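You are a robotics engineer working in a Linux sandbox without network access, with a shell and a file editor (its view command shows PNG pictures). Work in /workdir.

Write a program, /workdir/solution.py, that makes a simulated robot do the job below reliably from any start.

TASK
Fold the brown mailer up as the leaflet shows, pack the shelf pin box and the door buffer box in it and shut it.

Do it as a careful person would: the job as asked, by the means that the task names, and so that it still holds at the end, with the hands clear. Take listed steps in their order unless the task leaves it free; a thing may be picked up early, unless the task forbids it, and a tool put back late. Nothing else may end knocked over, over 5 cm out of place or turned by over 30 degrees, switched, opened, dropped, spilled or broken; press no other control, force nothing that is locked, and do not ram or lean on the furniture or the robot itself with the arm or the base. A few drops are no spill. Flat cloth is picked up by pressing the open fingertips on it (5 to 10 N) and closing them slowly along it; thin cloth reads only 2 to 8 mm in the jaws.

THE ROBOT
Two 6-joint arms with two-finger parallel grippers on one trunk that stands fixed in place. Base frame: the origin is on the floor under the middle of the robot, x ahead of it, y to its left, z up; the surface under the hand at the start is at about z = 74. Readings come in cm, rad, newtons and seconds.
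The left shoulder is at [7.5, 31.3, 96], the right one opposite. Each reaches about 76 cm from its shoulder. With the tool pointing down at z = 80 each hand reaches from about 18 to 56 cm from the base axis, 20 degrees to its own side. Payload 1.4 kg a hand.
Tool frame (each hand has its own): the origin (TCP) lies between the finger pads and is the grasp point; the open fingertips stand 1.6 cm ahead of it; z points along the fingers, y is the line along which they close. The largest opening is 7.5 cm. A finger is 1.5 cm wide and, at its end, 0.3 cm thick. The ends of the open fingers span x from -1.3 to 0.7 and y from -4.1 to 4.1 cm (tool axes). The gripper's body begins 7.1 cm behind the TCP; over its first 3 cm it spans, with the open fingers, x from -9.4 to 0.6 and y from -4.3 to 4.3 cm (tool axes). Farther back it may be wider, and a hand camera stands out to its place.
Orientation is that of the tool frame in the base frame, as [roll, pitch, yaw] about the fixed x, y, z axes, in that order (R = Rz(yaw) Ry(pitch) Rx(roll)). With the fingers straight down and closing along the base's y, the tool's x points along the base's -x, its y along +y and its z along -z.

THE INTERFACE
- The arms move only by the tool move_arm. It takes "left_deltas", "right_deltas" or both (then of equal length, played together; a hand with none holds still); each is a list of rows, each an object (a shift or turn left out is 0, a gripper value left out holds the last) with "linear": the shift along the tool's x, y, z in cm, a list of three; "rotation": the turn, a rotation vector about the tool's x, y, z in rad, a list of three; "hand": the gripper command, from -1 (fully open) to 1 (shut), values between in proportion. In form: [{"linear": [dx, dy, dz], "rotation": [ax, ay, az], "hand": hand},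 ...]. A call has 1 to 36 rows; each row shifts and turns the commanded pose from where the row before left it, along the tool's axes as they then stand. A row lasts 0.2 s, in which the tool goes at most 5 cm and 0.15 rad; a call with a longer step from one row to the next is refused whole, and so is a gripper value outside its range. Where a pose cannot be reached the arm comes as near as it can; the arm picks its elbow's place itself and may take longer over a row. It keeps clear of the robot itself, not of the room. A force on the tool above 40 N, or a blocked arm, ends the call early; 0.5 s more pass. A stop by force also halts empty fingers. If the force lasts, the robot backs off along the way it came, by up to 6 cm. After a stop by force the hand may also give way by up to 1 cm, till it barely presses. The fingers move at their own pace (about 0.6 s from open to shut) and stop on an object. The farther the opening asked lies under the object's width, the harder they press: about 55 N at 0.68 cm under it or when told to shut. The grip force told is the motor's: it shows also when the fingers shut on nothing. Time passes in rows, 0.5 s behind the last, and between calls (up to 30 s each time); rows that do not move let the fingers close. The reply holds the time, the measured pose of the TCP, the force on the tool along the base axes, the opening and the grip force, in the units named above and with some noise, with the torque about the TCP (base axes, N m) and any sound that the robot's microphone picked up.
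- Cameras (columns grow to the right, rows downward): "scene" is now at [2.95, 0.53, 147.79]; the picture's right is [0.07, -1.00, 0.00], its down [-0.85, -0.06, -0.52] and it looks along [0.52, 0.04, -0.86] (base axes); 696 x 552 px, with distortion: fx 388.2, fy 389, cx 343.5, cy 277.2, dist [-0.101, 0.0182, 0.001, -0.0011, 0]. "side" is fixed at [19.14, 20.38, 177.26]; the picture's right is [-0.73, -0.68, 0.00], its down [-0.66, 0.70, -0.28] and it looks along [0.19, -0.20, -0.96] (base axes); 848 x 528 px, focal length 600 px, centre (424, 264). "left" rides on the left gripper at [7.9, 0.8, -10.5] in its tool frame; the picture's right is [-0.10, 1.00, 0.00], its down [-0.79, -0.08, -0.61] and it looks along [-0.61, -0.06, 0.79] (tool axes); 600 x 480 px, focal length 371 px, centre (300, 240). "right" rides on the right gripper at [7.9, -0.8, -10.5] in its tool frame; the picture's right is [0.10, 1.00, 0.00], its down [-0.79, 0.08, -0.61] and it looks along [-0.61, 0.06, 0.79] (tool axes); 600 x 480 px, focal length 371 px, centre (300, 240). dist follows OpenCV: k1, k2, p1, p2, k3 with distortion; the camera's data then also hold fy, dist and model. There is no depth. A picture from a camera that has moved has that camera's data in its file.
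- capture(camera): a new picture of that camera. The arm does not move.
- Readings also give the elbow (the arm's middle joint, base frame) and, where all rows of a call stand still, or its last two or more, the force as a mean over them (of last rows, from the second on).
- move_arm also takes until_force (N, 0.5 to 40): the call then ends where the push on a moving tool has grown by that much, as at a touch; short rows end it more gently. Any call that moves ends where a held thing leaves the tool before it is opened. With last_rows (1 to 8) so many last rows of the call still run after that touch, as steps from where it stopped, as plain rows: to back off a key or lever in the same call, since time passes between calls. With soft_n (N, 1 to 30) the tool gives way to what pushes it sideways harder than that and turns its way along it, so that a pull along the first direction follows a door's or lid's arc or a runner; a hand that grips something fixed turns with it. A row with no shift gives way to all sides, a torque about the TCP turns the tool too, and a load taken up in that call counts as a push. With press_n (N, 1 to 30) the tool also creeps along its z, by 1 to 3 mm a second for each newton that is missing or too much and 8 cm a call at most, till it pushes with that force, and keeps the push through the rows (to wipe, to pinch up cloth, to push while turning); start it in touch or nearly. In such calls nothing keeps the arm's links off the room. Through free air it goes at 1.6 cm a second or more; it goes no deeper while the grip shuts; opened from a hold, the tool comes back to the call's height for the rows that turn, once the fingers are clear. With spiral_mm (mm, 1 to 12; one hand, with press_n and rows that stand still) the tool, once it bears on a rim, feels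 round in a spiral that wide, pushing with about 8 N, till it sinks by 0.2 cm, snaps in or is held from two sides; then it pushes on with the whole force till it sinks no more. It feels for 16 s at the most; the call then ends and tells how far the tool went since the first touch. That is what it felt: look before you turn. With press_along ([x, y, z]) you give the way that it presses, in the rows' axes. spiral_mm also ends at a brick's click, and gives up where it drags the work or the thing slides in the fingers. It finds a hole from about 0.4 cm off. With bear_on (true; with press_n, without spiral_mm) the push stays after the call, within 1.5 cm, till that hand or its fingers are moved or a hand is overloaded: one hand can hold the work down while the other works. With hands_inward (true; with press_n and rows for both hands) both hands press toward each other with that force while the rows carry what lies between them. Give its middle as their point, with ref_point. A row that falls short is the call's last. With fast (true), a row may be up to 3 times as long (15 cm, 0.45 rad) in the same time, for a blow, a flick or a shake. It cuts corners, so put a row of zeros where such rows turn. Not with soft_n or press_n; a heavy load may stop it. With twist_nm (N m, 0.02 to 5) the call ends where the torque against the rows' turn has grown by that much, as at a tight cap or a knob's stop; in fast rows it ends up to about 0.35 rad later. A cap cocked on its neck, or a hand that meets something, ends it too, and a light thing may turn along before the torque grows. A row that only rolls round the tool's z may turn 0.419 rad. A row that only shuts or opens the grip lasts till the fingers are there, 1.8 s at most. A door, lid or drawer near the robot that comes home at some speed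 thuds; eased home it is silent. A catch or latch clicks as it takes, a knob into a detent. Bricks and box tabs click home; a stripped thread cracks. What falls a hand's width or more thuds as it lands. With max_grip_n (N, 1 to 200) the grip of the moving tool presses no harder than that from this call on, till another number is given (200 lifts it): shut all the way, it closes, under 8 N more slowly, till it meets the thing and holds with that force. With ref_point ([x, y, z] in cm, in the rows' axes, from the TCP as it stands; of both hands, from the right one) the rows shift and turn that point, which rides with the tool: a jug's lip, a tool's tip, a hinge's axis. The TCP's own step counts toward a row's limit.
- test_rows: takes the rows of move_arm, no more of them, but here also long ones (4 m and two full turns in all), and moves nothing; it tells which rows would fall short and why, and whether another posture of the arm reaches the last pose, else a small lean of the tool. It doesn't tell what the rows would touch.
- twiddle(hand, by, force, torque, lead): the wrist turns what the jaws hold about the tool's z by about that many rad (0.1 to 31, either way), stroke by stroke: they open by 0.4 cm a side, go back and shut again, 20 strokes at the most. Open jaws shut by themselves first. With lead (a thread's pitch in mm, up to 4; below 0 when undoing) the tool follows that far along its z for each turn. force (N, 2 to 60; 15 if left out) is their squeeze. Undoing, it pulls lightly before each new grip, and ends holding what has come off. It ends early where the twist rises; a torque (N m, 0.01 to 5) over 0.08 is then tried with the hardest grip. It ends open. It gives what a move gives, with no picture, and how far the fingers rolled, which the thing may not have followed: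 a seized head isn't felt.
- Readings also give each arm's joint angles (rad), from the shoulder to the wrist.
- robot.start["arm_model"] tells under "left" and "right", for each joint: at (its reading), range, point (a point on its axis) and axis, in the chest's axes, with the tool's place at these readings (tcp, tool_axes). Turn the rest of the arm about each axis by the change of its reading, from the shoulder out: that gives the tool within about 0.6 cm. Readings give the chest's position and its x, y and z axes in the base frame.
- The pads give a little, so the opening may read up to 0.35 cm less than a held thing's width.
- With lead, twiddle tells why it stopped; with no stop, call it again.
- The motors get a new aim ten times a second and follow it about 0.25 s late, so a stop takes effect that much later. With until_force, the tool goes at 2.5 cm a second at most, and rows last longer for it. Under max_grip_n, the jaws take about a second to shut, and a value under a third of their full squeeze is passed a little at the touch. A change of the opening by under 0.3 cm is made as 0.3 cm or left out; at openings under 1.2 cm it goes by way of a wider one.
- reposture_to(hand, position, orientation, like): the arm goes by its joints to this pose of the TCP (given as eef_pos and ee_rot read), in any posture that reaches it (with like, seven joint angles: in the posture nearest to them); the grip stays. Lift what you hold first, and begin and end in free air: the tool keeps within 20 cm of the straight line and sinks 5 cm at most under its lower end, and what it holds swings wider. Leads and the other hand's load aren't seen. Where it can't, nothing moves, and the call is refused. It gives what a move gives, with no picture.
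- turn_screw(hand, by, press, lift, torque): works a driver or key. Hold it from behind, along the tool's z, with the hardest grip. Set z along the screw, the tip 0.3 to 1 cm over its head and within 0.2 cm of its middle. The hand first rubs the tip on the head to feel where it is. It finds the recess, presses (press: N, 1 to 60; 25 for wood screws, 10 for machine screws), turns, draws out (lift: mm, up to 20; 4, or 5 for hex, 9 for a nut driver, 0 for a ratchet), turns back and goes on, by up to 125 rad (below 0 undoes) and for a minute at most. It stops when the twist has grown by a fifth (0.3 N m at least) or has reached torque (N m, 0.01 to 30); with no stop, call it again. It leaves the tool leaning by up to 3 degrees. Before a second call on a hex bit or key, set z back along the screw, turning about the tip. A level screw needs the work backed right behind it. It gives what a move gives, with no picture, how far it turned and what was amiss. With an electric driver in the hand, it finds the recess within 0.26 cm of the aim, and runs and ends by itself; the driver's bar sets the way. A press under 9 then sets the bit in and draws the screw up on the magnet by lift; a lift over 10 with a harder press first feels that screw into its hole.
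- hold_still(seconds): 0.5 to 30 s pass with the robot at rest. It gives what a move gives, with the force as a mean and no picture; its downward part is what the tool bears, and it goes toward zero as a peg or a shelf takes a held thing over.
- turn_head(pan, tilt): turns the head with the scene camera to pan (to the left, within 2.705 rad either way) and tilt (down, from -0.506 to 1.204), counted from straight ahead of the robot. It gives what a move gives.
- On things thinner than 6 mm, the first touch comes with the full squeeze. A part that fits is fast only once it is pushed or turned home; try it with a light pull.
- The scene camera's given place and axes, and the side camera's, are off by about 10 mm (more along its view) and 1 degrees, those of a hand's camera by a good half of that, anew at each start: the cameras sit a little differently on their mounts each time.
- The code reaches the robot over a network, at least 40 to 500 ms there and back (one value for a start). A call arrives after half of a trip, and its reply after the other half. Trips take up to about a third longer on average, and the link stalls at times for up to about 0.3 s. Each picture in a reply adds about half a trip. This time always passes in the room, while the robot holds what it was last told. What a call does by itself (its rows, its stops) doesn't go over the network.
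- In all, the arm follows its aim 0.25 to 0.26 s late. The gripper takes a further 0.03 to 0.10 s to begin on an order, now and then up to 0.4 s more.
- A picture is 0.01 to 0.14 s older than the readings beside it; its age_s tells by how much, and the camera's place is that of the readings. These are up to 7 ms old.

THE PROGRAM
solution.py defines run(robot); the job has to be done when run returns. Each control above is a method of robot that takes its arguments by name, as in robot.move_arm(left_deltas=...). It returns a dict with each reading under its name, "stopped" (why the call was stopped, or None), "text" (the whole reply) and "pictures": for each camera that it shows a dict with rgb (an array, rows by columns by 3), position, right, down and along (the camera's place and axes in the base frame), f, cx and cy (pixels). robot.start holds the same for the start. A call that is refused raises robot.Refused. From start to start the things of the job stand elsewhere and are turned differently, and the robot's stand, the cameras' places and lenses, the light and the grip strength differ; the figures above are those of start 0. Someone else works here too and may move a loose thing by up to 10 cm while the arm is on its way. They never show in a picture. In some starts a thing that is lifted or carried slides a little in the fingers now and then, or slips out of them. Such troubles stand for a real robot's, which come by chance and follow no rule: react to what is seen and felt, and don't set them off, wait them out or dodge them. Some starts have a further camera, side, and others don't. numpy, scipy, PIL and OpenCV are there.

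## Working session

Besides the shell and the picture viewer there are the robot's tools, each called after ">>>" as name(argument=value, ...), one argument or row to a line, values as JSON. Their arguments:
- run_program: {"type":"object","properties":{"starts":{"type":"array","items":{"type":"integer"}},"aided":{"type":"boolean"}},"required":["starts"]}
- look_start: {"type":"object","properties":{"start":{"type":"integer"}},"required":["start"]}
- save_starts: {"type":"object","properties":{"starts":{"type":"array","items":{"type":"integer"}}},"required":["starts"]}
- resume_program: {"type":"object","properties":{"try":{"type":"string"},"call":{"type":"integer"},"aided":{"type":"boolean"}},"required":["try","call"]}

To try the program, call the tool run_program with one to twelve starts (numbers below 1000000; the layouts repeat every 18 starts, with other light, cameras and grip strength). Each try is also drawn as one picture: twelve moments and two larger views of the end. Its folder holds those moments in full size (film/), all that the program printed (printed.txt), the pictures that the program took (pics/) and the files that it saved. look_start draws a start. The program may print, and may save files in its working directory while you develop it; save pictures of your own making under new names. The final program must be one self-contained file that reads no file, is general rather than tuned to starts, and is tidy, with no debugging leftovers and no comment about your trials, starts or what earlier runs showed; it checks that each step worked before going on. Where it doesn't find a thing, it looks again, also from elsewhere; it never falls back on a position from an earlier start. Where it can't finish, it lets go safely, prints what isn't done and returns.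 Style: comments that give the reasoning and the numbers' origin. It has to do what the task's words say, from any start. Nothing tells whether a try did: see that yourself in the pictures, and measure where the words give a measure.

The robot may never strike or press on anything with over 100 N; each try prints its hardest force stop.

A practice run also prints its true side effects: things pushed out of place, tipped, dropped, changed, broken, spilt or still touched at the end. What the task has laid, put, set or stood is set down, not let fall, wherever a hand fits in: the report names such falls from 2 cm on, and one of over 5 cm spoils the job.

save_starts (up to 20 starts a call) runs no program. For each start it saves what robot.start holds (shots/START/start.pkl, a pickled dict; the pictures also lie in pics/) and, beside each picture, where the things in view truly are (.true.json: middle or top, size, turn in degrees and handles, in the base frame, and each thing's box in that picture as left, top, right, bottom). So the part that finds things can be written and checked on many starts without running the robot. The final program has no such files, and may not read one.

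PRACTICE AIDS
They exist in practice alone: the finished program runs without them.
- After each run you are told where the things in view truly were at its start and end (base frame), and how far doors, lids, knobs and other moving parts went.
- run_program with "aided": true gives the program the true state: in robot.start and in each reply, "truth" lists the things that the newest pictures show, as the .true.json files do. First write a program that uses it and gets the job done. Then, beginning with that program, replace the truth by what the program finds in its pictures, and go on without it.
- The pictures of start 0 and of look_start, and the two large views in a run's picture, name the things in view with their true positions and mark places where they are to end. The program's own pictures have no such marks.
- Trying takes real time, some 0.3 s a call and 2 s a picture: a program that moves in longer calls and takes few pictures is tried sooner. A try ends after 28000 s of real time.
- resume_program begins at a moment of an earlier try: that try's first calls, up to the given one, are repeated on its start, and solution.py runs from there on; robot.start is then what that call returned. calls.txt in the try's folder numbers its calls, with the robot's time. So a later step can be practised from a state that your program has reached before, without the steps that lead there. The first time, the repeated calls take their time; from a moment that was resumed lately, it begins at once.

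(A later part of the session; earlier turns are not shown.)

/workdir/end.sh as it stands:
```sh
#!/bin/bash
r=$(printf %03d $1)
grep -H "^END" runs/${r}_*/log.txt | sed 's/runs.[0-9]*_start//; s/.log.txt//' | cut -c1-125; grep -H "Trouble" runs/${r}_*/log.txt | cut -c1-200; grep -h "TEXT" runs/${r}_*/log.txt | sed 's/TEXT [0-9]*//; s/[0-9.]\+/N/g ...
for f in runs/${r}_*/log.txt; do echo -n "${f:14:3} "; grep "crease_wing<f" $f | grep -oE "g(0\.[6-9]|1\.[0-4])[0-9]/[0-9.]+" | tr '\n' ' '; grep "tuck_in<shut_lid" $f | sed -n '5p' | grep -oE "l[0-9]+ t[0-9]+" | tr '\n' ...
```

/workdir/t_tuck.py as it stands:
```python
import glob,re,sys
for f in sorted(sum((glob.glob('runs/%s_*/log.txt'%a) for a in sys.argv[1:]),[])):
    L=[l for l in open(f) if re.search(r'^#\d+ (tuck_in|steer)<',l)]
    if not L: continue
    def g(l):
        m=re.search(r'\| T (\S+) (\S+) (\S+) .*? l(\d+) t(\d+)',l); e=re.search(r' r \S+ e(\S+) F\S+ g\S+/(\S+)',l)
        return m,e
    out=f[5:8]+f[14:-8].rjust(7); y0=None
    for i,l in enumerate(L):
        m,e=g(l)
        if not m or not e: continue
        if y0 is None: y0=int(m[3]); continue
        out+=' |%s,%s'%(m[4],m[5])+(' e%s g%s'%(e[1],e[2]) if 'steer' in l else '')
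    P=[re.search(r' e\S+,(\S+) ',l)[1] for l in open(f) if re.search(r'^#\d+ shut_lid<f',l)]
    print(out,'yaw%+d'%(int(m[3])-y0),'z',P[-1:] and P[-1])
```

>>> run_program(
  starts=[210978,365329,796683,577211,846114,316142,832869,724402,317154,497876,445012,200646],
  aided=true,
)

```text
start 210978: the program ran to its end; ended at 1193 s after 392 calls; force stops 0; side effects: none; picture: runs/121_start210978/film.png
truly, at the start (base frame, cm): brown mailer middle [31.7, 6.2, 74.1], turned -125.0 degrees; shelf pin box middle [38.4, 38.9, 74.9], turned 140.0 degrees; brown mailer inside top [32.0, 6.0, 74.3], turned -125.0 degrees; door buffer box middle [43.2, -28.3, 74.9], turned 30.0 degrees; brown mailer left front ear middle [31.5, 22.8, 74.1], turned to -0.0 degrees (shut 90.0, open 0.0); brown mailer left outer wall middle [39.7, 17.7, 74.1], turned to 0.0 degrees (shut 90.0, open 0.0); brown mailer left wall top middle [41.7, 20.5, 74.1], turned to 0.0 degrees (shut 90.0, open 0.0); brown mailer left inner wall middle [43.6, 23.3, 74.1], turned to 0.0 degrees (shut 90.0, open 0.0); brown mailer front wall middle [23.7, 11.8, 74.1], turned to 0.0 degrees (shut 90.0, open 0.0); brown mailer left back ear middle [47.3, 11.7, 74.1], turned to 0.0 degrees (shut 90.0, open 0.0); brown mailer back wall middle [39.7, 0.6, 74.1], turned to -0.0 degrees (shut 90.0, open 0.0); brown mailer left lid wing middle [54.7, 4.9, 74.1], turned to 0.0 degrees (shut 90.0, open 0.0); brown mailer right front ear middle [16.0, 0.6, 74.1], turned to -0.0 degrees (shut 90.0, open 0.0); brown mailer right outer wall middle [23.7, -5.3, 74.1], turned to 0.0 degrees (shut 90.0, open 0.0); brown mailer lid middle [47.7, -4.9, 74.1], turned to -0.0 degrees (shut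 90.0, open 0.0); brown mailer right lid wing middle [40.9, -14.9, 74.1], turned to 0.0 degrees (shut 90.0, open 0.0)
truly, at the end (base frame, cm): brown mailer middle [42.2, -1.3, 74.1], turned -93.0 degrees; shelf pin box middle [42.6, 2.5, 75.2], turned 177.0 degrees; brown mailer inside top [42.6, -1.3, 74.3], turned -93.0 degrees; door buffer box middle [42.3, -5.5, 75.2], turned -3.0 degrees
truly, parts that move: brown mailer left front ear turns from 90 (shut) to 0 (open) degrees: -0 at the start, -19.3 to 158.2 on the way, 89.6 at the end; brown mailer left outer wall turns from 90 (shut) to 0 (open) degrees: 0 at the start, 0 to 90.4 on the way, 89.6 at the end; brown mailer left wall top turns from 90 (shut) to 0 (open) degrees: 0 at the start, -0.1 to 99.1 on the way, 90.9 at the end; brown mailer left inner wall turns from 90 (shut) to 0 (open) degrees: 0 at the start, 0 to 105.6 on the way, 88.4 at the end; brown mailer front wall turns from 90 (shut) to 0 (open) degrees: 0 at the start, 0 to 143.2 on the way, 89.3 at the end; brown mailer left back ear turns from 90 (shut) to 0 (open) degrees: 0 at the start, -13.2 to 158.7 on the way, 89.6 at the end; brown mailer back wall turns from 90 (shut) to 0 (open) degrees: -0 at the start, -0 to 141.2 on the way, 91.1 at the end; brown mailer left lid wing turns from 90 (shut) to 0 (open) degrees: 0 at the start, 0 to 167 on the way, 93.1 at the end

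start 365329: the program ran to its end; ended at 1013 s after 395 calls; force stops 0; side effects: none; picture: runs/121_start365329/film.png
truly, at the start (base frame, cm): brown mailer middle [28.6, 3.6, 74.1], turned -65.0 degrees; shelf pin box middle [39.4, 36.8, 74.9], turned -160.0 degrees; brown mailer inside top [28.9, 3.8, 74.3], turned -65.0 degrees; door buffer box middle [43.1, -24.3, 74.9], turned 171.0 degrees; brown mailer right outer wall middle [34.5, -9.0, 74.1], turned to 0.0 degrees (shut 90.0, open 0.0); brown mailer left back ear middle [31.5, 19.9, 74.1], turned to 0.0 degrees (shut 90.0, open 0.0); brown mailer right wall top middle [36.0, -12.2, 74.1], turned to 0.0 degrees (shut 90.0, open 0.0); brown mailer left lid wing middle [41.1, 22.9, 74.1], turned to 0.0 degrees (shut 90.0, open 0.0); brown mailer right front ear middle [25.6, -12.7, 74.1], turned to -0.0 degrees (shut 90.0, open 0.0); brown mailer right inner wall middle [37.5, -15.3, 74.1], turned to 0.0 degrees (shut 90.0, open 0.0); brown mailer right back ear middle [43.1, -4.4, 74.1], turned to 0.0 degrees (shut 90.0, open 0.0); brown mailer back wall middle [37.4, 7.8, 74.1], turned to -0.0 degrees (shut 90.0, open 0.0); brown mailer left outer wall middle [22.6, 16.3, 74.1], turned to 0.0 degrees (shut 90.0, open 0.0); brown mailer lid middle [46.1, 11.9, 74.1], turned to -0.0 degrees (shut 90.0, open 0.0); brown mailer left wall top middle [21.1, 19.4, 74.1], turned to 0.0 degrees (shut 90.0, open 0.0); brown mailer front wall middle [19.7, -0.6, 74.1], turned to 0.0 degrees (shut 90.0, open 0.0)
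truly, at the end (base frame, cm): brown mailer middle [40.8, 0.1, 74.1], turned -86.0 degrees; shelf pin box middle [40.7, 3.6, 75.2], turned -176.0 degrees; door buffer box middle [41.3, -3.9, 75.2], turned -176.0 degrees; brown mailer right front ear middle [37.8, -10.7, 77.2], turned to 89.6 degrees (shut 90.0, open 0.0); brown mailer left wall top middle [40.1, 10.6, 80.4], turned to 93.6 degrees (shut 90.0, open 0.0); brown mailer right wall top middle [41.5, -10.4, 80.4], turned to 90.7 degrees (shut 90.0, open 0.0)
truly, parts that move: brown mailer right outer wall turns from 90 (shut) to 0 (open) degrees: 0 at the start, 0 to 90.4 on the way, 89.6 at the end; brown mailer left back ear turns from 90 (shut) to 0 (open) degrees: 0 at the start, -19.3 to 160.9 on the way, 89.6 at the end; brown mailer right wall top turns from 90 (shut) to 0 (open) degrees: 0 at the start, -0.1 to 99 on the way, 90.7 at the end; brown mailer left lid wing turns from 90 (shut) to 0 (open) degrees: 0 at the start, 0 to 168.7 on the way, 92.5 at the end; brown mailer right front ear turns from 90 (shut) to 0 (open) degrees: -0 at the start, -23.1 to 156.7 on the way, 89.6 at the end; brown mailer right inner wall turns from 90 (shut) to 0 (open) degrees: 0 at the start, 0 to 110 on the way, 88.6 at the end; brown mailer right back ear turns from 90 (shut) to 0 (open) degrees: 0 at the start, -19.3 to 150.8 on the way, 89.6 at the end; brown mailer back wall turns from 90 (shut) to 0 (open) degrees: -0 at the start, -0 to 143.3 on the way, 90.9 at the end

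start 796683: the program ran to its end; ended at 1061 s after 407 calls; force stops 0; side effects: none; picture: runs/121_start796683/film.png
truly, at the start (base frame, cm): brown mailer middle [44.5, 13.1, 74.1], turned -78.0 degrees; shelf pin box middle [53.0, 47.8, 74.9], turned 116.0 degrees; brown mailer inside top [44.9, 13.2, 74.3], turned -78.0 degrees; door buffer box middle [44.9, -29.7, 74.9], turned -117.0 degrees; brown mailer left inner wall middle [40.2, 33.6, 74.1], turned to 0.0 degrees (shut 90.0, open 0.0); brown mailer left wall top middle [40.9, 30.2, 74.1], turned to 0.0 degrees (shut 90.0, open 0.0); brown mailer left front ear middle [32.3, 24.3, 74.1], turned to -0.0 degrees (shut 90.0, open 0.0); brown mailer left outer wall middle [41.6, 26.8, 74.1], turned to 0.0 degrees (shut 90.0, open 0.0); brown mailer right inner wall middle [48.9, -7.4, 74.1], turned to 0.0 degrees (shut 90.0, open 0.0); brown mailer left back ear middle [51.2, 28.3, 74.1], turned to 0.0 degrees (shut 90.0, open 0.0)
truly, at the end (base frame, cm): brown mailer middle [42.8, 0.8, 74.1], turned -92.0 degrees; shelf pin box middle [43.0, 4.7, 75.2], turned 179.0 degrees; brown mailer inside top [43.2, 0.8, 74.3], turned -92.0 degrees; door buffer box middle [43.1, -3.2, 75.2], turned 179.0 degrees; brown mailer left front ear middle [39.4, 11.4, 77.2], turned to 89.6 degrees (shut 90.0, open 0.0); brown mailer left wall top middle [43.1, 11.3, 80.4], turned to 91.2 degrees (shut 90.0, open 0.0)
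truly, parts that move: brown mailer left inner wall turns from 90 (shut) to 0 (open) degrees: 0 at the start, 0 to 109.1 on the way, 88.2 at the end; brown mailer left wall top turns from 90 (shut) to 0 (open) degrees: 0 at the start, -0.1 to 99.3 on the way, 91.2 at the end; brown mailer left front ear turns from 90 (shut) to 0 (open) degrees: -0 at the start, -22.5 to 156.4 on the way, 89.6 at the end; brown mailer left outer wall turns from 90 (shut) to 0 (open) degrees: 0 at the start, 0 to 90.4 on the way, 89.6 at the end; brown mailer right inner wall turns from 90 (shut) to 0 (open) degrees: 0 at the start, 0 to 109.3 on the way, 89 at the end; brown mailer left back ear turns from 90 (shut) to 0 (open) degrees: 0 at the start, -13.3 to 155.9 on the way, 89.6 at the end; brown mailer front wall turns from 90 (shut) to 0 (open) degrees: 0 at the start, 0 to 144.4 on the way, 89.2 at the end; brown mailer back wall turns from 90 (shut) to 0 (open) degrees: -0 at the start, -0 to 141.3 on the way, 91.2 at the end

start 577211: the program ran to its end; ended at 1074 s after 393 calls; force stops 0; side effects: none; picture: runs/121_start577211/film.png
truly, at the start (base frame, cm): brown mailer middle [35.8, 5.3, 74.1], turned -87.0 degrees; shelf pin box middle [39.7, 41.1, 74.9], turned -25.0 degrees; brown mailer inside top [36.2, 5.3, 74.3], turned -87.0 degrees; door buffer box middle [41.5, -30.8, 74.9], turned -19.0 degrees; brown mailer right outer wall middle [36.4, -8.7, 74.1], turned to 0.0 degrees (shut 90.0, open 0.0); brown mailer right front ear middle [26.7, -8.6, 74.1], turned to -0.0 degrees (shut 90.0, open 0.0); brown mailer right wall top middle [36.6, -12.2, 74.1], turned to 0.0 degrees (shut 90.0, open 0.0); brown mailer right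 inner wall middle [36.7, -15.6, 74.1], turned to 0.0 degrees (shut 90.0, open 0.0); brown mailer right back ear middle [46.0, -7.7, 74.1], turned to 0.0 degrees (shut 90.0, open 0.0); brown mailer front wall middle [26.0, 4.8, 74.1], turned to 0.0 degrees (shut 90.0, open 0.0); brown mailer left wall top middle [34.9, 22.8, 74.1], turned to 0.0 degrees (shut 90.0, open 0.0); brown mailer left inner wall middle [34.8, 26.2, 74.1], turned to 0.0 degrees (shut 90.0, open 0.0); brown mailer left outer wall middle [35.1, 19.3, 74.1], turned to 0.0 degrees (shut 90.0, open 0.0); brown mailer left front ear middle [25.5, 18.3, 74.1], turned to -0.0 degrees (shut 90.0, open 0.0); brown mailer back wall middle [45.6, 5.7, 74.1], turned to -0.0 degrees (shut 90.0, open 0.0); brown mailer left back ear middle [44.8, 19.2, 74.1], turned to 0.0 degrees (shut 90.0, open 0.0)
truly, at the end (base frame, cm): brown mailer middle [41.3, 0.8, 74.1], turned -89.0 degrees; shelf pin box middle [41.7, 4.9, 75.2], turned 1.0 degrees; door buffer box middle [41.6, -3.4, 75.2], turned 1.0 degrees
truly, parts that move: brown mailer right outer wall turns from 90 (shut) to 0 (open) degrees: 0 at the start, 0 to 90.4 on the way, 89.6 at the end; brown mailer right front ear turns from 90 (shut) to 0 (open) degrees: -0 at the start, -24.4 to 150.5 on the way, 89.6 at the end; brown mailer right wall top turns from 90 (shut) to 0 (open) degrees: 0 at the start, -0.1 to 99.3 on the way, 89.7 at the end; brown mailer right inner wall turns from 90 (shut) to 0 (open) degrees: 0 at the start, 0 to 106.1 on the way, 89.6 at the end; brown mailer right back ear turns from 90 (shut) to 0 (open) degrees: 0 at the start, -12.2 to 149.9 on the way, 89.6 at the end; brown mailer front wall turns from 90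 (shut) to 0 (open) degrees: 0 at the start, 0 to 145.1 on the way, 89.2 at the end; brown mailer left wall top turns from 90 (shut) to 0 (open) degrees: 0 at the start, -0.1 to 99.1 on the way, 91.6 at the end; brown mailer left inner wall turns from 90 (shut) to 0 (open) degrees: 0 at the start, 0 to 103.2 on the way, 87.8 at the end

start 846114: the program ran to its end; ended at 1267 s after 447 calls; force stops 0; side effects: none; picture: runs/121_start846114/film.png
truly, at the start (base frame, cm): brown mailer middle [43.3, -4.9, 74.1], turned 108.0 degrees; shelf pin box middle [27.4, 28.9, 74.9], turned 1.0 degrees; brown mailer inside top [42.9, -5.0, 74.3], turned 108.0 degrees; door buffer box middle [62.9, -28.6, 74.9], turned -90.0 degrees; brown mailer right inner wall middle [36.8, 15.0, 74.1], turned to 0.0 degrees (shut 90.0, open 0.0); brown mailer right wall top middle [37.9, 11.7, 74.1], turned to 0.0 degrees (shut 90.0, open 0.0); brown mailer right back ear middle [29.9, 4.9, 74.1], turned to 0.0 degrees (shut 90.0, open 0.0); brown mailer right outer wall middle [39.0, 8.4, 74.1], turned to 0.0 degrees (shut 90.0, open 0.0); brown mailer right lid wing middle [20.9, 0.5, 74.1], turned to 0.0 degrees (shut 90.0, open 0.0); brown mailer right front ear middle [48.3, 10.9, 74.1], turned to -0.0 degrees (shut 90.0, open 0.0); brown mailer back wall middle [34.0, -7.9, 74.1], turned to -0.0 degrees (shut 90.0, open 0.0); brown mailer left lid wing middle [28.4, -22.4, 74.1], turned to 0.0 degrees (shut 90.0, open 0.0); brown mailer lid middle [24.8, -10.9, 74.1], turned to 0.0 degrees (shut 90.0, open 0.0); brown mailer front wall middle [52.6, -1.8, 74.1], turned to 0.0 degrees (shut 90.0, open 0.0); brown mailer left back ear middle [38.3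, -20.7, 74.1], turned to 0.0 degrees (shut 90.0, open 0.0); brown mailer tuck flap middle [16.0, -13.8, 74.1], turned to -0.0 degrees (shut 90.0, open 0.0)
truly, at the end (base frame, cm): brown mailer middle [42.1, -0.3, 74.1], turned -90.0 degrees; shelf pin box middle [42.6, 3.8, 75.2], turned -1.0 degrees; brown mailer inside top [42.5, -0.3, 74.3], turned -90.0 degrees; door buffer box middle [42.7, -4.7, 75.2], turned 0.0 degrees
truly, parts that move: brown mailer right inner wall turns from 90 (shut) to 0 (open) degrees: 0 at the start, 0 to 102.9 on the way, 88.9 at the end; brown mailer right wall top turns from 90 (shut) to 0 (open) degrees: 0 at the start, -0.1 to 98.7 on the way, 90.5 at the end; brown mailer right back ear turns from 90 (shut) to 0 (open) degrees: 0 at the start, -10.6 to 149.1 on the way, 89.6 at the end; brown mailer right outer wall turns from 90 (shut) to 0 (open) degrees: 0 at the start, 0 to 90.4 on the way, 89.6 at the end; brown mailer right lid wing turns from 90 (shut) to 0 (open) degrees: 0 at the start, 0 to 167.6 on the way, 92.7 at the end; brown mailer right front ear turns from 90 (shut) to 0 (open) degrees: -0 at the start, -25.6 to 150.6 on the way, 89.6 at the end; brown mailer back wall turns from 90 (shut) to 0 (open) degrees: -0 at the start, -0.1 to 140 on the way, 91.1 at the end; brown mailer left lid wing turns from 90 (shut) to 0 (open) degrees: 0 at the start, -0.1 to 162.1 on the way, 92.9 at the end

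start 316142: the program ran to its end; ended at 1173 s after 413 calls; force stops 0; side effects: none; picture: runs/121_start316142/film.png
truly, at the start (base frame, cm): brown mailer middle [41.6, 3.2, 74.1], turned -67.0 degrees; shelf pin box middle [49.6, 35.2, 74.9], turned 164.0 degrees; brown mailer inside top [41.9, 3.3, 74.3], turned -67.0 degrees; door buffer box middle [36.0, -30.4, 74.9], turned 176.0 degrees; brown mailer left inner wall middle [33.4, 22.4, 74.1], turned to 0.0 degrees (shut 90.0, open 0.0); brown mailer left wall top middle [34.8, 19.3, 74.1], turned to 0.0 degrees (shut 90.0, open 0.0); brown mailer right front ear middle [37.9, -13.0, 74.1], turned to -0.0 degrees (shut 90.0, open 0.0); brown mailer left back ear middle [45.2, 19.3, 74.1], turned to 0.0 degrees (shut 90.0, open 0.0); brown mailer left outer wall middle [36.1, 16.0, 74.1], turned to 0.0 degrees (shut 90.0, open 0.0)
truly, at the end (base frame, cm): brown mailer middle [40.9, 2.2, 74.1], turned -87.0 degrees; shelf pin box middle [41.0, 6.3, 75.2], turned -177.0 degrees; brown mailer inside top [41.3, 2.2, 74.3], turned -87.0 degrees; door buffer box middle [41.6, -2.1, 75.2], turned -177.0 degrees; brown mailer left wall top middle [40.3, 12.7, 80.5], turned to 89.7 degrees (shut 90.0, open 0.0); brown mailer left front ear middle [36.7, 12.5, 77.2], turned to 89.6 degrees (shut 90.0, open 0.0)
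truly, parts that move: brown mailer left inner wall turns from 90 (shut) to 0 (open) degrees: 0 at the start, 0 to 106.6 on the way, 89.6 at the end; brown mailer left wall top turns from 90 (shut) to 0 (open) degrees: 0 at the start, -0.1 to 99 on the way, 89.7 at the end; brown mailer right front ear turns from 90 (shut) to 0 (open) degrees: -0 at the start, -25.4 to 149.4 on the way, 89.6 at the end; brown mailer left back ear turns from 90 (shut) to 0 (open) degrees: 0 at the start, -18.9 to 156.5 on the way, 89.6 at the end; brown mailer left outer wall turns from 90 (shut) to 0 (open) degrees: 0 at the start, 0 to 90.4 on the way, 89.6 at the end; brown mailer left front ear turns from 90 (shut) to 0 (open) degrees: -0 at the start, -25.4 to 157.1 on the way, 89.6 at the end; brown mailer front wall turns from 90 (shut) to 0 (open) degrees: 0 at the start, 0 to 145.5 on the way, 89.4 at the end; brown mailer back wall turns from 90 (shut) to 0 (open) degrees: -0 at the start, -0 to 143.1 on the way, 91 at the end
Trouble while trying to move the two small boxes out of the way: the fingertip missed the shelf pin box

start 832869: the program ran to its end; ended at 1143 s after 391 calls; force stops 0; side effects: none; picture: runs/121_start832869/film.png
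truly, at the start (base frame, cm): brown mailer middle [26.9, 11.8, 74.1], turned -107.0 degrees; shelf pin box middle [42.6, 38.3, 74.9], turned 132.0 degrees; brown mailer inside top [27.3, 11.7, 74.3], turned -107.0 degrees; door buffer box middle [53.5, -11.9, 74.9], turned -132.0 degrees; brown mailer left outer wall middle [31.0, 25.2, 74.1], turned to 0.0 degrees (shut 90.0, open 0.0); brown mailer left wall top middle [32.0, 28.5, 74.1], turned to 0.0 degrees (shut 90.0, open 0.0); brown mailer left inner wall middle [33.0, 31.8, 74.1], turned to 0.0 degrees (shut 90.0, open 0.0); brown mailer left back ear middle [40.1, 21.9, 74.1], turned to 0.0 degrees (shut 90.0, open 0.0); brown mailer left front ear middle [21.6, 27.5, 74.1], turned to -0.0 degrees (shut 90.0, open 0.0); brown mailer back wall middle [36.3, 9.0, 74.1], turned to -0.0 degrees (shut 90.0, open 0.0); brown mailer front wall middle [17.6, 14.6, 74.1], turned to 0.0 degrees (shut 90.0, open 0.0); brown mailer left lid wing middle [49.2, 17.7, 74.1], turned to 0.0 degrees (shut 90.0, open 0.0); brown mailer lid middle [45.6, 6.2, 74.1], turned to -0.0 degrees (shut 90.0, open 0.0); brown mailer right outer wall middle [22.9, -1.6, 74.1], turned to 0.0 degrees (shut 90.0, open 0.0); brown mailer right back ear middle [32.3, -3.9, 74.1], turned to 0.0 degrees (shut 90.0, open 0.0); brown mailer right wall top middle [21.9, -4.9, 74.1], turned to 0.0 degrees (shut 90.0, open 0.0)
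truly, at the end (base frame, cm): brown mailer middle [43.3, 0.4, 74.1], turned -90.0 degrees; shelf pin box middle [43.3, 4.2, 75.2], turned 180.0 degrees; brown mailer inside top [43.7, 0.4, 74.3], turned -90.0 degrees; door buffer box middle [43.7, -3.6, 75.2], turned -179.0 degrees
truly, parts that move: brown mailer left outer wall turns from 90 (shut) to 0 (open) degrees: 0 at the start, 0 to 90.4 on the way, 89.6 at the end; brown mailer left wall top turns from 90 (shut) to 0 (open) degrees: 0 at the start, -0.1 to 98.9 on the way, 92 at the end; brown mailer left inner wall turns from 90 (shut) to 0 (open) degrees: 0 at the start, 0 to 104.2 on the way, 87.4 at the end; brown mailer left back ear turns from 90 (shut) to 0 (open) degrees: 0 at the start, -20.2 to 161.7 on the way, 89.6 at the end; brown mailer left front ear turns from 90 (shut) to 0 (open) degrees: -0 at the start, -24.1 to 156.5 on the way, 89.6 at the end; brown mailer back wall turns from 90 (shut) to 0 (open) degrees: -0 at the start, -0 to 143.6 on the way, 91.1 at the end; brown mailer front wall turns from 90 (shut) to 0 (open) degrees: 0 at the start, 0 to 145 on the way, 89.3 at the end; brown mailer left lid wing turns from 90 (shut) to 0 (open) degrees: 0 at the start, 0 to 166.1 on the way, 91.8 at the end

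start 724402: the program ran to its end; ended at 1048 s after 394 calls; force stops 0; side effects: none; picture: runs/121_start724402/film.png
truly, at the start (base frame, cm): brown mailer middle [42.7, 14.4, 74.1], turned -114.0 degrees; shelf pin box middle [60.9, 42.1, 74.9], turned 161.0 degrees; brown mailer inside top [43.1, 14.3, 74.3], turned -114.0 degrees; door buffer box middle [36.4, -20.1, 74.9], turned 111.0 degrees; brown mailer right inner wall middle [34.2, -4.7, 74.1], turned to 0.0 degrees (shut 90.0, open 0.0); brown mailer right front ear middle [28.4, 6.1, 74.1], turned to -0.0 degrees (shut 90.0, open 0.0); brown mailer right wall top middle [35.6, -1.5, 74.1], turned to 0.0 degrees (shut 90.0, open 0.0); brown mailer right outer wall middle [37.0, 1.6, 74.1], turned to 0.0 degrees (shut 90.0, open 0.0); brown mailer right back ear middle [46.1, -1.8, 74.1], turned to 0.0 degrees (shut 90.0, open 0.0); brown mailer front wall middle [33.8, 18.4, 74.1], turned to 0.0 degrees (shut 90.0, open 0.0); brown mailer back wall middle [51.7, 10.4, 74.1], turned to -0.0 degrees (shut 90.0, open 0.0); brown mailer right lid wing middle [55.7, -4.6, 74.1], turned to 0.0 degrees (shut 90.0, open 0.0); brown mailer left front ear middle [39.4, 30.7, 74.1], turned to -0.0 degrees (shut 90.0, open 0.0); brown mailer lid middle [60.5, 6.5, 74.1], turned to -0.0 degrees (shut 90.0, open 0.0); brown mailer left outer wall middle [48.4, 27.2, 74.1], turned to 0.0 degrees (shut 90.0, open 0.0); brown mailer left back ear middle [57.0, 22.8, 74.1], turned to 0.0 degrees (shut 90.0, open 0.0)
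truly, at the end (base frame, cm): brown mailer middle [40.2, 1.5, 74.1], turned -90.0 degrees; shelf pin box middle [40.7, 5.2, 75.2], turned 180.0 degrees; door buffer box middle [40.6, -2.7, 75.2], turned 180.0 degrees; brown mailer left wall top middle [40.3, 12.1, 80.4], turned to 93.7 degrees (shut 90.0, open 0.0); brown mailer left front ear middle [36.6, 12.1, 77.2], turned to 89.6 degrees (shut 90.0, open 0.0); brown mailer left outer wall middle [40.3, 12.4, 77.3], turned to 89.6 degrees (shut 90.0, open 0.0)
truly, parts that move: brown mailer right inner wall turns from 90 (shut) to 0 (open) degrees: 0 at the start, -0.1 to 109.1 on the way, 89.7 at the end; brown mailer right front ear turns from 90 (shut) to 0 (open) degrees: -0 at the start, -21.2 to 150.4 on the way, 89.6 at the end; brown mailer right wall top turns from 90 (shut) to 0 (open) degrees: 0 at the start, -0.1 to 98.1 on the way, 89.6 at the end; brown mailer right outer wall turns from 90 (shut) to 0 (open) degrees: 0 at the start, 0 to 90.4 on the way, 89.6 at the end; brown mailer right back ear turns from 90 (shut) to 0 (open) degrees: 0 at the start, -20.5 to 153.3 on the way, 89.6 at the end; brown mailer front wall turns from 90 (shut) to 0 (open) degrees: 0 at the start, 0 to 143.9 on the way, 89.2 at the end; brown mailer back wall turns from 90 (shut) to 0 (open) degrees: -0 at the start, -0 to 143.7 on the way, 91.2 at the end; brown mailer right lid wing turns from 90 (shut) to 0 (open) degrees: 0 at the start, 0 to 164.5 on the way, 91.6 at the end

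start 317154: the program ran to its end; ended at 1016 s after 386 calls; force stops 0; side effects: none; picture: runs/121_start317154/film.png
truly, at the start (base frame, cm): brown mailer middle [35.7, -10.3, 74.1], turned -105.0 degrees; shelf pin box middle [51.7, 14.7, 74.9], turned 178.0 degrees; brown mailer inside top [36.1, -10.4, 74.3], turned -105.0 degrees; door buffer box middle [43.6, -47.1, 74.9], turned 145.0 degrees; brown mailer right inner wall middle [30.3, -30.5, 74.1], turned to 0.0 degrees (shut 90.0, open 0.0); brown mailer right wall top middle [31.2, -27.2, 74.1], turned to 0.0 degrees (shut 90.0, open 0.0); brown mailer left inner wall middle [41.1, 9.9, 74.1], turned to 0.0 degrees (shut 90.0, open 0.0); brown mailer right outer wall middle [32.1, -23.8, 74.1], turned to 0.0 degrees (shut 90.0, open 0.0); brown mailer left front ear middle [29.8, 5.2, 74.1], turned to -0.0 degrees (shut 90.0, open 0.0); brown mailer right back ear middle [41.6, -25.8, 74.1], turned to 0.0 degrees (shut 90.0, open 0.0); brown mailer left wall top middle [40.2, 6.6, 74.1], turned to 0.0 degrees (shut 90.0, open 0.0); brown mailer right front ear middle [22.9, -20.8, 74.1], turned to -0.0 degrees (shut 90.0, open 0.0); brown mailer left outer wall middle [39.3, 3.2, 74.1], turned to 0.0 degrees (shut 90.0, open 0.0)
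truly, at the end (base frame, cm): brown mailer middle [43.4, 0.3, 74.1], turned -88.0 degrees; shelf pin box middle [43.5, 4.3, 75.2], turned -178.0 degrees; brown mailer inside top [43.8, 0.4, 74.3], turned -88.0 degrees; door buffer box middle [43.7, -3.8, 75.2], turned -177.0 degrees
truly, parts that move: brown mailer right inner wall turns from 90 (shut) to 0 (open) degrees: 0 at the start, 0 to 110.5 on the way, 89.6 at the end; brown mailer right wall top turns from 90 (shut) to 0 (open) degrees: 0 at the start, -0.1 to 99.3 on the way, 89.7 at the end; brown mailer left inner wall turns from 90 (shut) to 0 (open) degrees: 0 at the start, 0 to 110.1 on the way, 88.3 at the end; brown mailer right outer wall turns from 90 (shut) to 0 (open) degrees: 0 at the start, 0 to 90.4 on the way, 89.6 at the end; brown mailer left front ear turns from 90 (shut) to 0 (open) degrees: -0 at the start, -23.8 to 159.2 on the way, 89.6 at the end; brown mailer right back ear turns from 90 (shut) to 0 (open) degrees: 0 at the start, -18.6 to 152.5 on the way, 89.6 at the end; brown mailer left wall top turns from 90 (shut) to 0 (open) degrees: 0 at the start, -0.1 to 99.1 on the way, 91.1 at the end; brown mailer right front ear turns from 90 (shut) to 0 (open) degrees: -0 at the start, -23.8 to 150 on the way, 89.6 at the end

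start 497876: the program ran to its end; ended at 1114 s after 423 calls; force stops 0; side effects: none; picture: runs/121_start497876/film.png
truly, at the start (base frame, cm): brown mailer middle [44.7, -1.2, 74.1], turned -120.0 degrees; shelf pin box middle [39.1, 25.2, 74.9], turned -150.0 degrees; brown mailer inside top [45.0, -1.4, 74.3], turned -120.0 degrees; door buffer box middle [52.2, -43.8, 74.9], turned -13.0 degrees; brown mailer right inner wall middle [34.1, -19.2, 74.1], turned to 0.0 degrees (shut 90.0, open 0.0); brown mailer right wall top middle [35.8, -16.2, 74.1], turned to 0.0 degrees (shut 90.0, open 0.0); brown mailer right outer wall middle [37.6, -13.2, 74.1], turned to 0.0 degrees (shut 90.0, open 0.0); brown mailer front wall middle [36.2, 3.8, 74.1], turned to 0.0 degrees (shut 90.0, open 0.0); brown mailer right back ear middle [46.2, -17.7, 74.1], turned to 0.0 degrees (shut 90.0, open 0.0); brown mailer right front ear middle [29.5, -7.9, 74.1], turned to -0.0 degrees (shut 90.0, open 0.0); brown mailer left front ear middle [43.2, 15.4, 74.1], turned to -0.0 degrees (shut 90.0, open 0.0); brown mailer right lid wing middle [55.4, -21.5, 74.1], turned to 0.0 degrees (shut 90.0, open 0.0); brown mailer back wall middle [53.1, -6.2, 74.1], turned to -0.0 degrees (shut 90.0, open 0.0); brown mailer left outer wall middle [51.8, 10.9, 74.1], turned to 0.0 degrees (shut 90.0, open 0.0); brown mailer left wall top middle [53.5, 13.9, 74.1], turned to 0.0 degrees (shut 90.0, open 0.0); brown mailer lid middle [61.4, -11.0, 74.1], turned to -0.0 degrees (shut 90.0, open 0.0)
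truly, at the end (base frame, cm): brown mailer middle [42.5, 0.2, 74.1], turned -88.0 degrees; shelf pin box middle [42.8, 3.9, 75.2], turned -178.0 degrees; brown mailer inside top [42.9, 0.2, 74.3], turned -88.0 degrees; door buffer box middle [42.9, -4.2, 75.2], turned 3.0 degrees; brown mailer left wall top middle [42.1, 10.7, 80.4], turned to 93.5 degrees (shut 90.0, open 0.0)
truly, parts that move: brown mailer right inner wall turns from 90 (shut) to 0 (open) degrees: 0 at the start, 0 to 109.1 on the way, 89.3 at the end; brown mailer right wall top turns from 90 (shut) to 0 (open) degrees: 0 at the start, -0.1 to 98.8 on the way, 90.1 at the end; brown mailer right outer wall turns from 90 (shut) to 0 (open) degrees: 0 at the start, 0 to 90.4 on the way, 89.6 at the end; brown mailer front wall turns from 90 (shut) to 0 (open) degrees: 0 at the start, 0 to 144.1 on the way, 89.3 at the end; brown mailer right back ear turns from 90 (shut) to 0 (open) degrees: 0 at the start, -14.6 to 148.6 on the way, 89.6 at the end; brown mailer right front ear turns from 90 (shut) to 0 (open) degrees: -0 at the start, -21.7 to 153.7 on the way, 89.6 at the end; brown mailer left front ear turns from 90 (shut) to 0 (open) degrees: -0 at the start, -21.7 to 161.1 on the way, 89.6 at the end; brown mailer right lid wing turns from 90 (shut) to 0 (open) degrees: 0 at the start, 0 to 164.3 on the way, 90.9 at the end
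Trouble while trying to move the two small boxes out of the way: the fingertip missed the door buffer box

start 445012: the program ran to its end; ended at 1019 s after 386 calls; force stops 0; side effects: none; picture: runs/121_start445012/film.png
truly, at the start (base frame, cm): brown mailer middle [35.1, -3.2, 74.1], turned -76.0 degrees; shelf pin box middle [34.5, 32.6, 74.9], turned -167.0 degrees; brown mailer inside top [35.5, -3.1, 74.3], turned -76.0 degrees; door buffer box middle [50.2, -38.6, 74.9], turned -131.0 degrees; brown mailer left outer wall middle [31.8, 10.4, 74.1], turned to 0.0 degrees (shut 90.0, open 0.0); brown mailer left wall top middle [31.0, 13.8, 74.1], turned to 0.0 degrees (shut 90.0, open 0.0); brown mailer left inner wall middle [30.2, 17.1, 74.1], turned to 0.0 degrees (shut 90.0, open 0.0); brown mailer left front ear middle [22.6, 7.6, 74.1], turned to -0.0 degrees (shut 90.0, open 0.0); brown mailer left back ear middle [41.4, 12.2, 74.1], turned to 0.0 degrees (shut 90.0, open 0.0); brown mailer right front ear middle [28.9, -18.6, 74.1], turned to -0.0 degrees (shut 90.0, open 0.0); brown mailer right outer wall middle [38.4, -16.8, 74.1], turned to 0.0 degrees (shut 90.0, open 0.0); brown mailer front wall middle [25.6, -5.5, 74.1], turned to 0.0 degrees (shut 90.0, open 0.0); brown mailer back wall middle [44.7, -0.9, 74.1], turned to -0.0 degrees (shut 90.0, open 0.0); brown mailer right wall top middle [39.3, -20.2, 74.1], turned to 0.0 degrees (shut 90.0, open 0.0); brown mailer left lid wing middle [51.3, 13.1, 74.1], turned to 0.0 degrees (shut 90.0, open 0.0); brown mailer right inner wall middle [40.1, -23.5, 74.1], turned to 0.0 degrees (shut 90.0, open 0.0)
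truly, at the end (base frame, cm): brown mailer middle [40.9, 0.9, 74.1], turned -92.0 degrees; shelf pin box middle [41.4, 4.9, 75.2], turned 176.0 degrees; door buffer box middle [41.0, -3.1, 75.2], turned 177.0 degrees; brown mailer left front ear middle [37.7, 11.6, 77.2], turned to 89.6 degrees (shut 90.0, open 0.0); brown mailer left wall top middle [41.4, 11.4, 80.4], turned to 90.7 degrees (shut 90.0, open 0.0)
truly, parts that move: brown mailer left outer wall turns from 90 (shut) to 0 (open) degrees: 0 at the start, 0 to 90.4 on the way, 89.6 at the end; brown mailer left wall top turns from 90 (shut) to 0 (open) degrees: 0 at the start, -0.1 to 99.2 on the way, 90.7 at the end; brown mailer left inner wall turns from 90 (shut) to 0 (open) degrees: 0 at the start, 0 to 107.4 on the way, 88.6 at the end; brown mailer left front ear turns from 90 (shut) to 0 (open) degrees: -0 at the start, -22.2 to 154.7 on the way, 89.6 at the end; brown mailer left back ear turns from 90 (shut) to 0 (open) degrees: 0 at the start, -7.2 to 159.6 on the way, 89.6 at the end; brown mailer right front ear turns from 90 (shut) to 0 (open) degrees: -0 at the start, -22.2 to 156.1 on the way, 89.6 at the end; brown mailer right outer wall turns from 90 (shut) to 0 (open) degrees: 0 at the start, 0 to 90.4 on the way, 89.6 at the end; brown mailer front wall turns from 90 (shut) to 0 (open) degrees: 0 at the start, 0 to 144.3 on the way, 89.3 at the end

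start 200646: the program ran to its end; ended at 1025 s after 393 calls; force stops 0; side effects: none; picture: runs/121_start200646/film.png
truly, at the start (base frame, cm): brown mailer middle [31.7, 6.2, 74.1], turned -125.0 degrees; shelf pin box middle [38.4, 38.9, 74.9], turned 140.0 degrees; brown mailer inside top [32.0, 6.0, 74.3], turned -125.0 degrees; door buffer box middle [43.2, -28.3, 74.9], turned 30.0 degrees; brown mailer left outer wall middle [39.7, 17.7, 74.1], turned to 0.0 degrees (shut 90.0, open 0.0); brown mailer left front ear middle [31.5, 22.8, 74.1], turned to -0.0 degrees (shut 90.0, open 0.0); brown mailer left wall top middle [41.7, 20.5, 74.1], turned to 0.0 degrees (shut 90.0, open 0.0); brown mailer left inner wall middle [43.6, 23.3, 74.1], turned to 0.0 degrees (shut 90.0, open 0.0); brown mailer front wall middle [23.7, 11.8, 74.1], turned to 0.0 degrees (shut 90.0, open 0.0); brown mailer left back ear middle [47.3, 11.7, 74.1], turned to 0.0 degrees (shut 90.0, open 0.0); brown mailer right outer wall middle [23.7, -5.3, 74.1], turned to 0.0 degrees (shut 90.0, open 0.0); brown mailer right wall top middle [21.7, -8.2, 74.1], turned to 0.0 degrees (shut 90.0, open 0.0); brown mailer right back ear middle [31.9, -10.4, 74.1], turned to 0.0 degrees (shut 90.0, open 0.0); brown mailer right inner wall middle [19.7, -11.0, 74.1], turned to 0.0 degrees (shut 90.0, open 0.0); brown mailer back wall middle [39.7, 0.6, 74.1], turned to -0.0 degrees (shut 90.0, open 0.0); brown mailer right front ear middle [16.0, 0.6, 74.1], turned to -0.0 degrees (shut 90.0, open 0.0)
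truly, at the end (base frame, cm): brown mailer middle [42.7, -1.6, 74.1], turned -94.0 degrees; shelf pin box middle [43.1, 2.2, 75.2], turned 175.0 degrees; door buffer box middle [42.5, -5.7, 75.2], turned -5.0 degrees
truly, parts that move: brown mailer left outer wall turns from 90 (shut) to 0 (open) degrees: 0 at the start, 0 to 90.5 on the way, 89.6 at the end; brown mailer left front ear turns from 90 (shut) to 0 (open) degrees: -0 at the start, -22 to 162.2 on the way, 89.6 at the end; brown mailer left wall top turns from 90 (shut) to 0 (open) degrees: 0 at the start, -0.1 to 99.2 on the way, 93.6 at the end; brown mailer left inner wall turns from 90 (shut) to 0 (open) degrees: 0 at the start, 0 to 106 on the way, 85.7 at the end; brown mailer front wall turns from 90 (shut) to 0 (open) degrees: 0 at the start, 0 to 144.2 on the way, 89.3 at the end; brown mailer left back ear turns from 90 (shut) to 0 (open) degrees: 0 at the start, -9.8 to 158.3 on the way, 89.6 at the end; brown mailer right outer wall turns from 90 (shut) to 0 (open) degrees: 0 at the start, 0 to 90.4 on the way, 89.6 at the end; brown mailer right wall top turns from 90 (shut) to 0 (open) degrees: 0 at the start, -0.1 to 99.2 on the way, 90 at the end
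```

```bash
cd /workdir; python3 t_tuck.py 121; ./end.sh 121 | cut -c1-190
```

```text
121 200646 |64,54 |72,114 e0.5,-0.1,-0.1 g2.7 |75,112 e0.4,0.1,-0.2 g2.4 |74,102 yaw+2 z -0.5
121 210978 |63,55 |69,120 e0.6,0.3,-0.1 g2.7 |71,117 e0.5,0.3,0.0 g2.7 |70,103 yaw+2 z -0.5
121 316142 |64,55 |70,120 e0.3,0.2,-0.3 g4.2 |72,117 e0.3,0.4,-0.3 g2.6 |71,102 yaw+1 z -0.8
121 317154 |64,55 |71,116 e0.3,0.1,-0.2 g2.2 |73,112 e0.3,0.2,-0.3 g1.7 |72,102 yaw+1 z -0.5
121 365329 |65,54 |73,117 e-0.1,0.1,-0.2 g5.8 |75,116 e-0.1,0.2,-0.5 g2.2 |74,101 yaw+2 z -0.4
121 445012 |64,54 |70,119 e0.2,0.3,-0.1 g2.9 |73,115 e0.2,0.4,-0.0 g2.1 |72,102 yaw+2 z -0.4
121 497876 |63,54 |71,114 e0.6,-0.0,0.1 g1.9 |74,111 e0.5,0.1,0.2 g1.6 |74,101 yaw+1 z -0.2
121 577211 |64,55 |70,114 e0.6,0.1,-0.0 g1.5 |73,112 e0.5,0.2,0.1 g1.6 |72,102 yaw+2 z -0.4
121 724402 |62,54 |68,115 e0.5,-0.1,0.3 g1.7 |72,115 e0.5,0.1,0.4 g2.2 |70,102 yaw+3 z -0.5
121 796683 |61,55 |66,117 e-0.0,0.2,0.3 g1.4 |70,116 e0.1,0.4,0.4 g2.4 |70,102 yaw+2 z -0.3
121 832869 |64,54 |69,116 e0.2,0.2,0.2 g1.9 |73,115 e0.1,0.5,0.3 g2.1 |72,102 yaw+1 z -0.4
121 846114 |64,55 |73,114 e-0.1,0.2,-0.0 g3.1 |75,112 e-0.1,0.4,0.0 g2.6 |74,101 yaw+2 z -0.2
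200646:END [] #393 t1025 T 42.7 -1.6 -94 f89 b91 l91 t89 E90,90,90,90 L90,94,86 R90,90,89 W91,93 s[43.1, 2.2, 75.2]175 d[42.5
210978:END [] #392 t1193 T 42.2 -1.3 -93 f89 b91 l91 t89 E90,90,90,90 L90,91,88 R90,90,89 W93,93 s[42.6, 2.5, 75.2]177 d[42.3
316142:END [] #413 t1173 T 40.9 2.2 -87 f89 b91 l91 t88 E90,90,90,90 L90,90,90 R90,90,89 W92,91 s[41.0, 6.3, 75.2]-177 d[41.6
317154:END [] #386 t1016 T 43.4 0.3 -88 f89 b91 l90 t89 E90,90,90,90 L90,91,88 R90,90,90 W90,92 s[43.5, 4.3, 75.2]-178 d[43.7
365329:END [] #395 t1013 T 40.8 0.1 -86 f89 b91 l91 t88 E90,90,90,90 L90,94,86 R90,91,89 W92,92 s[40.7, 3.6, 75.2]-176 d[41.3
445012:END [] #386 t1019 T 40.9 0.9 -92 f89 b91 l91 t89 E90,90,90,90 L90,91,89 R90,91,88 W90,92 s[41.4, 4.9, 75.2]176 d[41.0,
497876:END [] #423 t1114 T 42.5 0.2 -88 f89 b91 l91 t89 E90,90,90,90 L90,94,86 R90,90,89 W94,91 s[42.8, 3.9, 75.2]-178 d[42.9
577211:END [] #393 t1074 T 41.3 0.8 -89 f89 b91 l90 t89 E90,90,90,90 L90,92,88 R90,90,90 W92,93 s[41.7, 4.9, 75.2]1 d[41.6, -
724402:END [] #394 t1048 T 40.2 1.5 -90 f89 b91 l90 t89 E90,90,90,90 L90,94,86 R90,90,90 W94,92 s[40.7, 5.2, 75.2]180 d[40.6,
796683:END [] #407 t1061 T 42.8 0.8 -92 f89 b91 l90 t90 E90,90,90,90 L90,91,88 R90,90,89 W91,91 s[43.0, 4.7, 75.2]179 d[43.1,
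832869:END [] #391 t1143 T 43.3 0.4 -90 f89 b91 l91 t89 E90,90,90,90 L90,92,87 R90,90,89 W92,93 s[43.3, 4.2, 75.2]180 d[43.7,
846114:END [] #447 t1267 T 42.1 -0.3 -90 f89 b91 l91 t89 E90,90,90,90 L90,90,89 R90,90,89 W93,93 s[42.6, 3.8, 75.2]-1 d[42.7,
runs/121_start316142/log.txt:Trouble while trying to move the two small boxes out of the way: the fingertip missed the shelf pin box
runs/121_start497876/log.txt:Trouble while trying to move the two small boxes out of the way: the fingertip missed the door buffer box
     24     heard: click, click
200 g1.05/2.1 g0.87/1.5 l74 t102 53.0(51.9) 74.5(73.5) 88.4(91.0) 
210 g0.95/1.5 g0.91/1.5 l70 t103 53.4(52.2) 71.1(70.2) 89.1(91.0) 
316 g0.92/2.1 g0.99/2.0 l71 t102 54.0(52.8) 72.2(71.1) 89.5(91.0) 
317 g0.99/1.4 g0.87/1.7 l72 t102 52.9(51.6) 73.1(72.1) 89.4(90.5) 
365 g0.95/1.4 g1.04/1.7 l74 t101 54.9(53.9) 75.2(74.1) 88.9(91.1) 
445 g1.02/1.9 g1.02/1.9 l72 t102 53.5(52.7) 72.5(71.8) 88.9(91.0) 
497 g1.05/1.2 g0.98/1.6 l74 t101 52.9(52.5) 73.9(73.5) 89.0(90.9) 
577 g0.95/1.6 g0.92/1.9 l72 t102 53.1(51.7) 73.9(72.3) 89.8(90.4) 
724 g0.77/5.8 g1.03/1.6 l70 t102 51.9(50.7) 71.6(70.4) 89.3(90.3) 
796 g0.95/1.4 g1.05/1.8 l70 t102 52.2(50.7) 71.8(70.0) 90.6(89.6) 
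832 g0.94/1.9 g0.90/1.5 l72 t102 54.1(52.0) 73.6(72.1) 89.6(90.7) 
846 g1.22/3.9 g0.90/1.8 l74 t101 52.7(52.5) 74.5(74.4) 85.0(91.0) 
```

```bash
cd /workdir && diff -r src old/src121 && echo same; cat src/*.py > solution.py && python3 -m py_compile solution.py && wc -l solution.py && awk 'length>120' solution.py | wc -l; grep -n -i -E "truth|debug|imwrite|open\(|pickle|trial|\brun [0-9]|start [0-9]|earlier run|TODO|XXX" solution.py | head -30; ls runs | tail -30
```

```text
same
1879 solution.py
0
113_start756726
113_start879319
113_start959780
114_start622881
115_start144748
115_start256945
115_start440045
115_start459573
115_start463836
115_start622881
115_start672323
115_start691846
115_start814046
116_start144748
117_start144748
118_start144748
119_start144748
120_start144748
121_start200646
121_start210978
121_start316142
121_start317154
121_start365329
121_start445012
121_start497876
121_start577211
121_start724402
121_start796683
121_start832869
121_start846114
```

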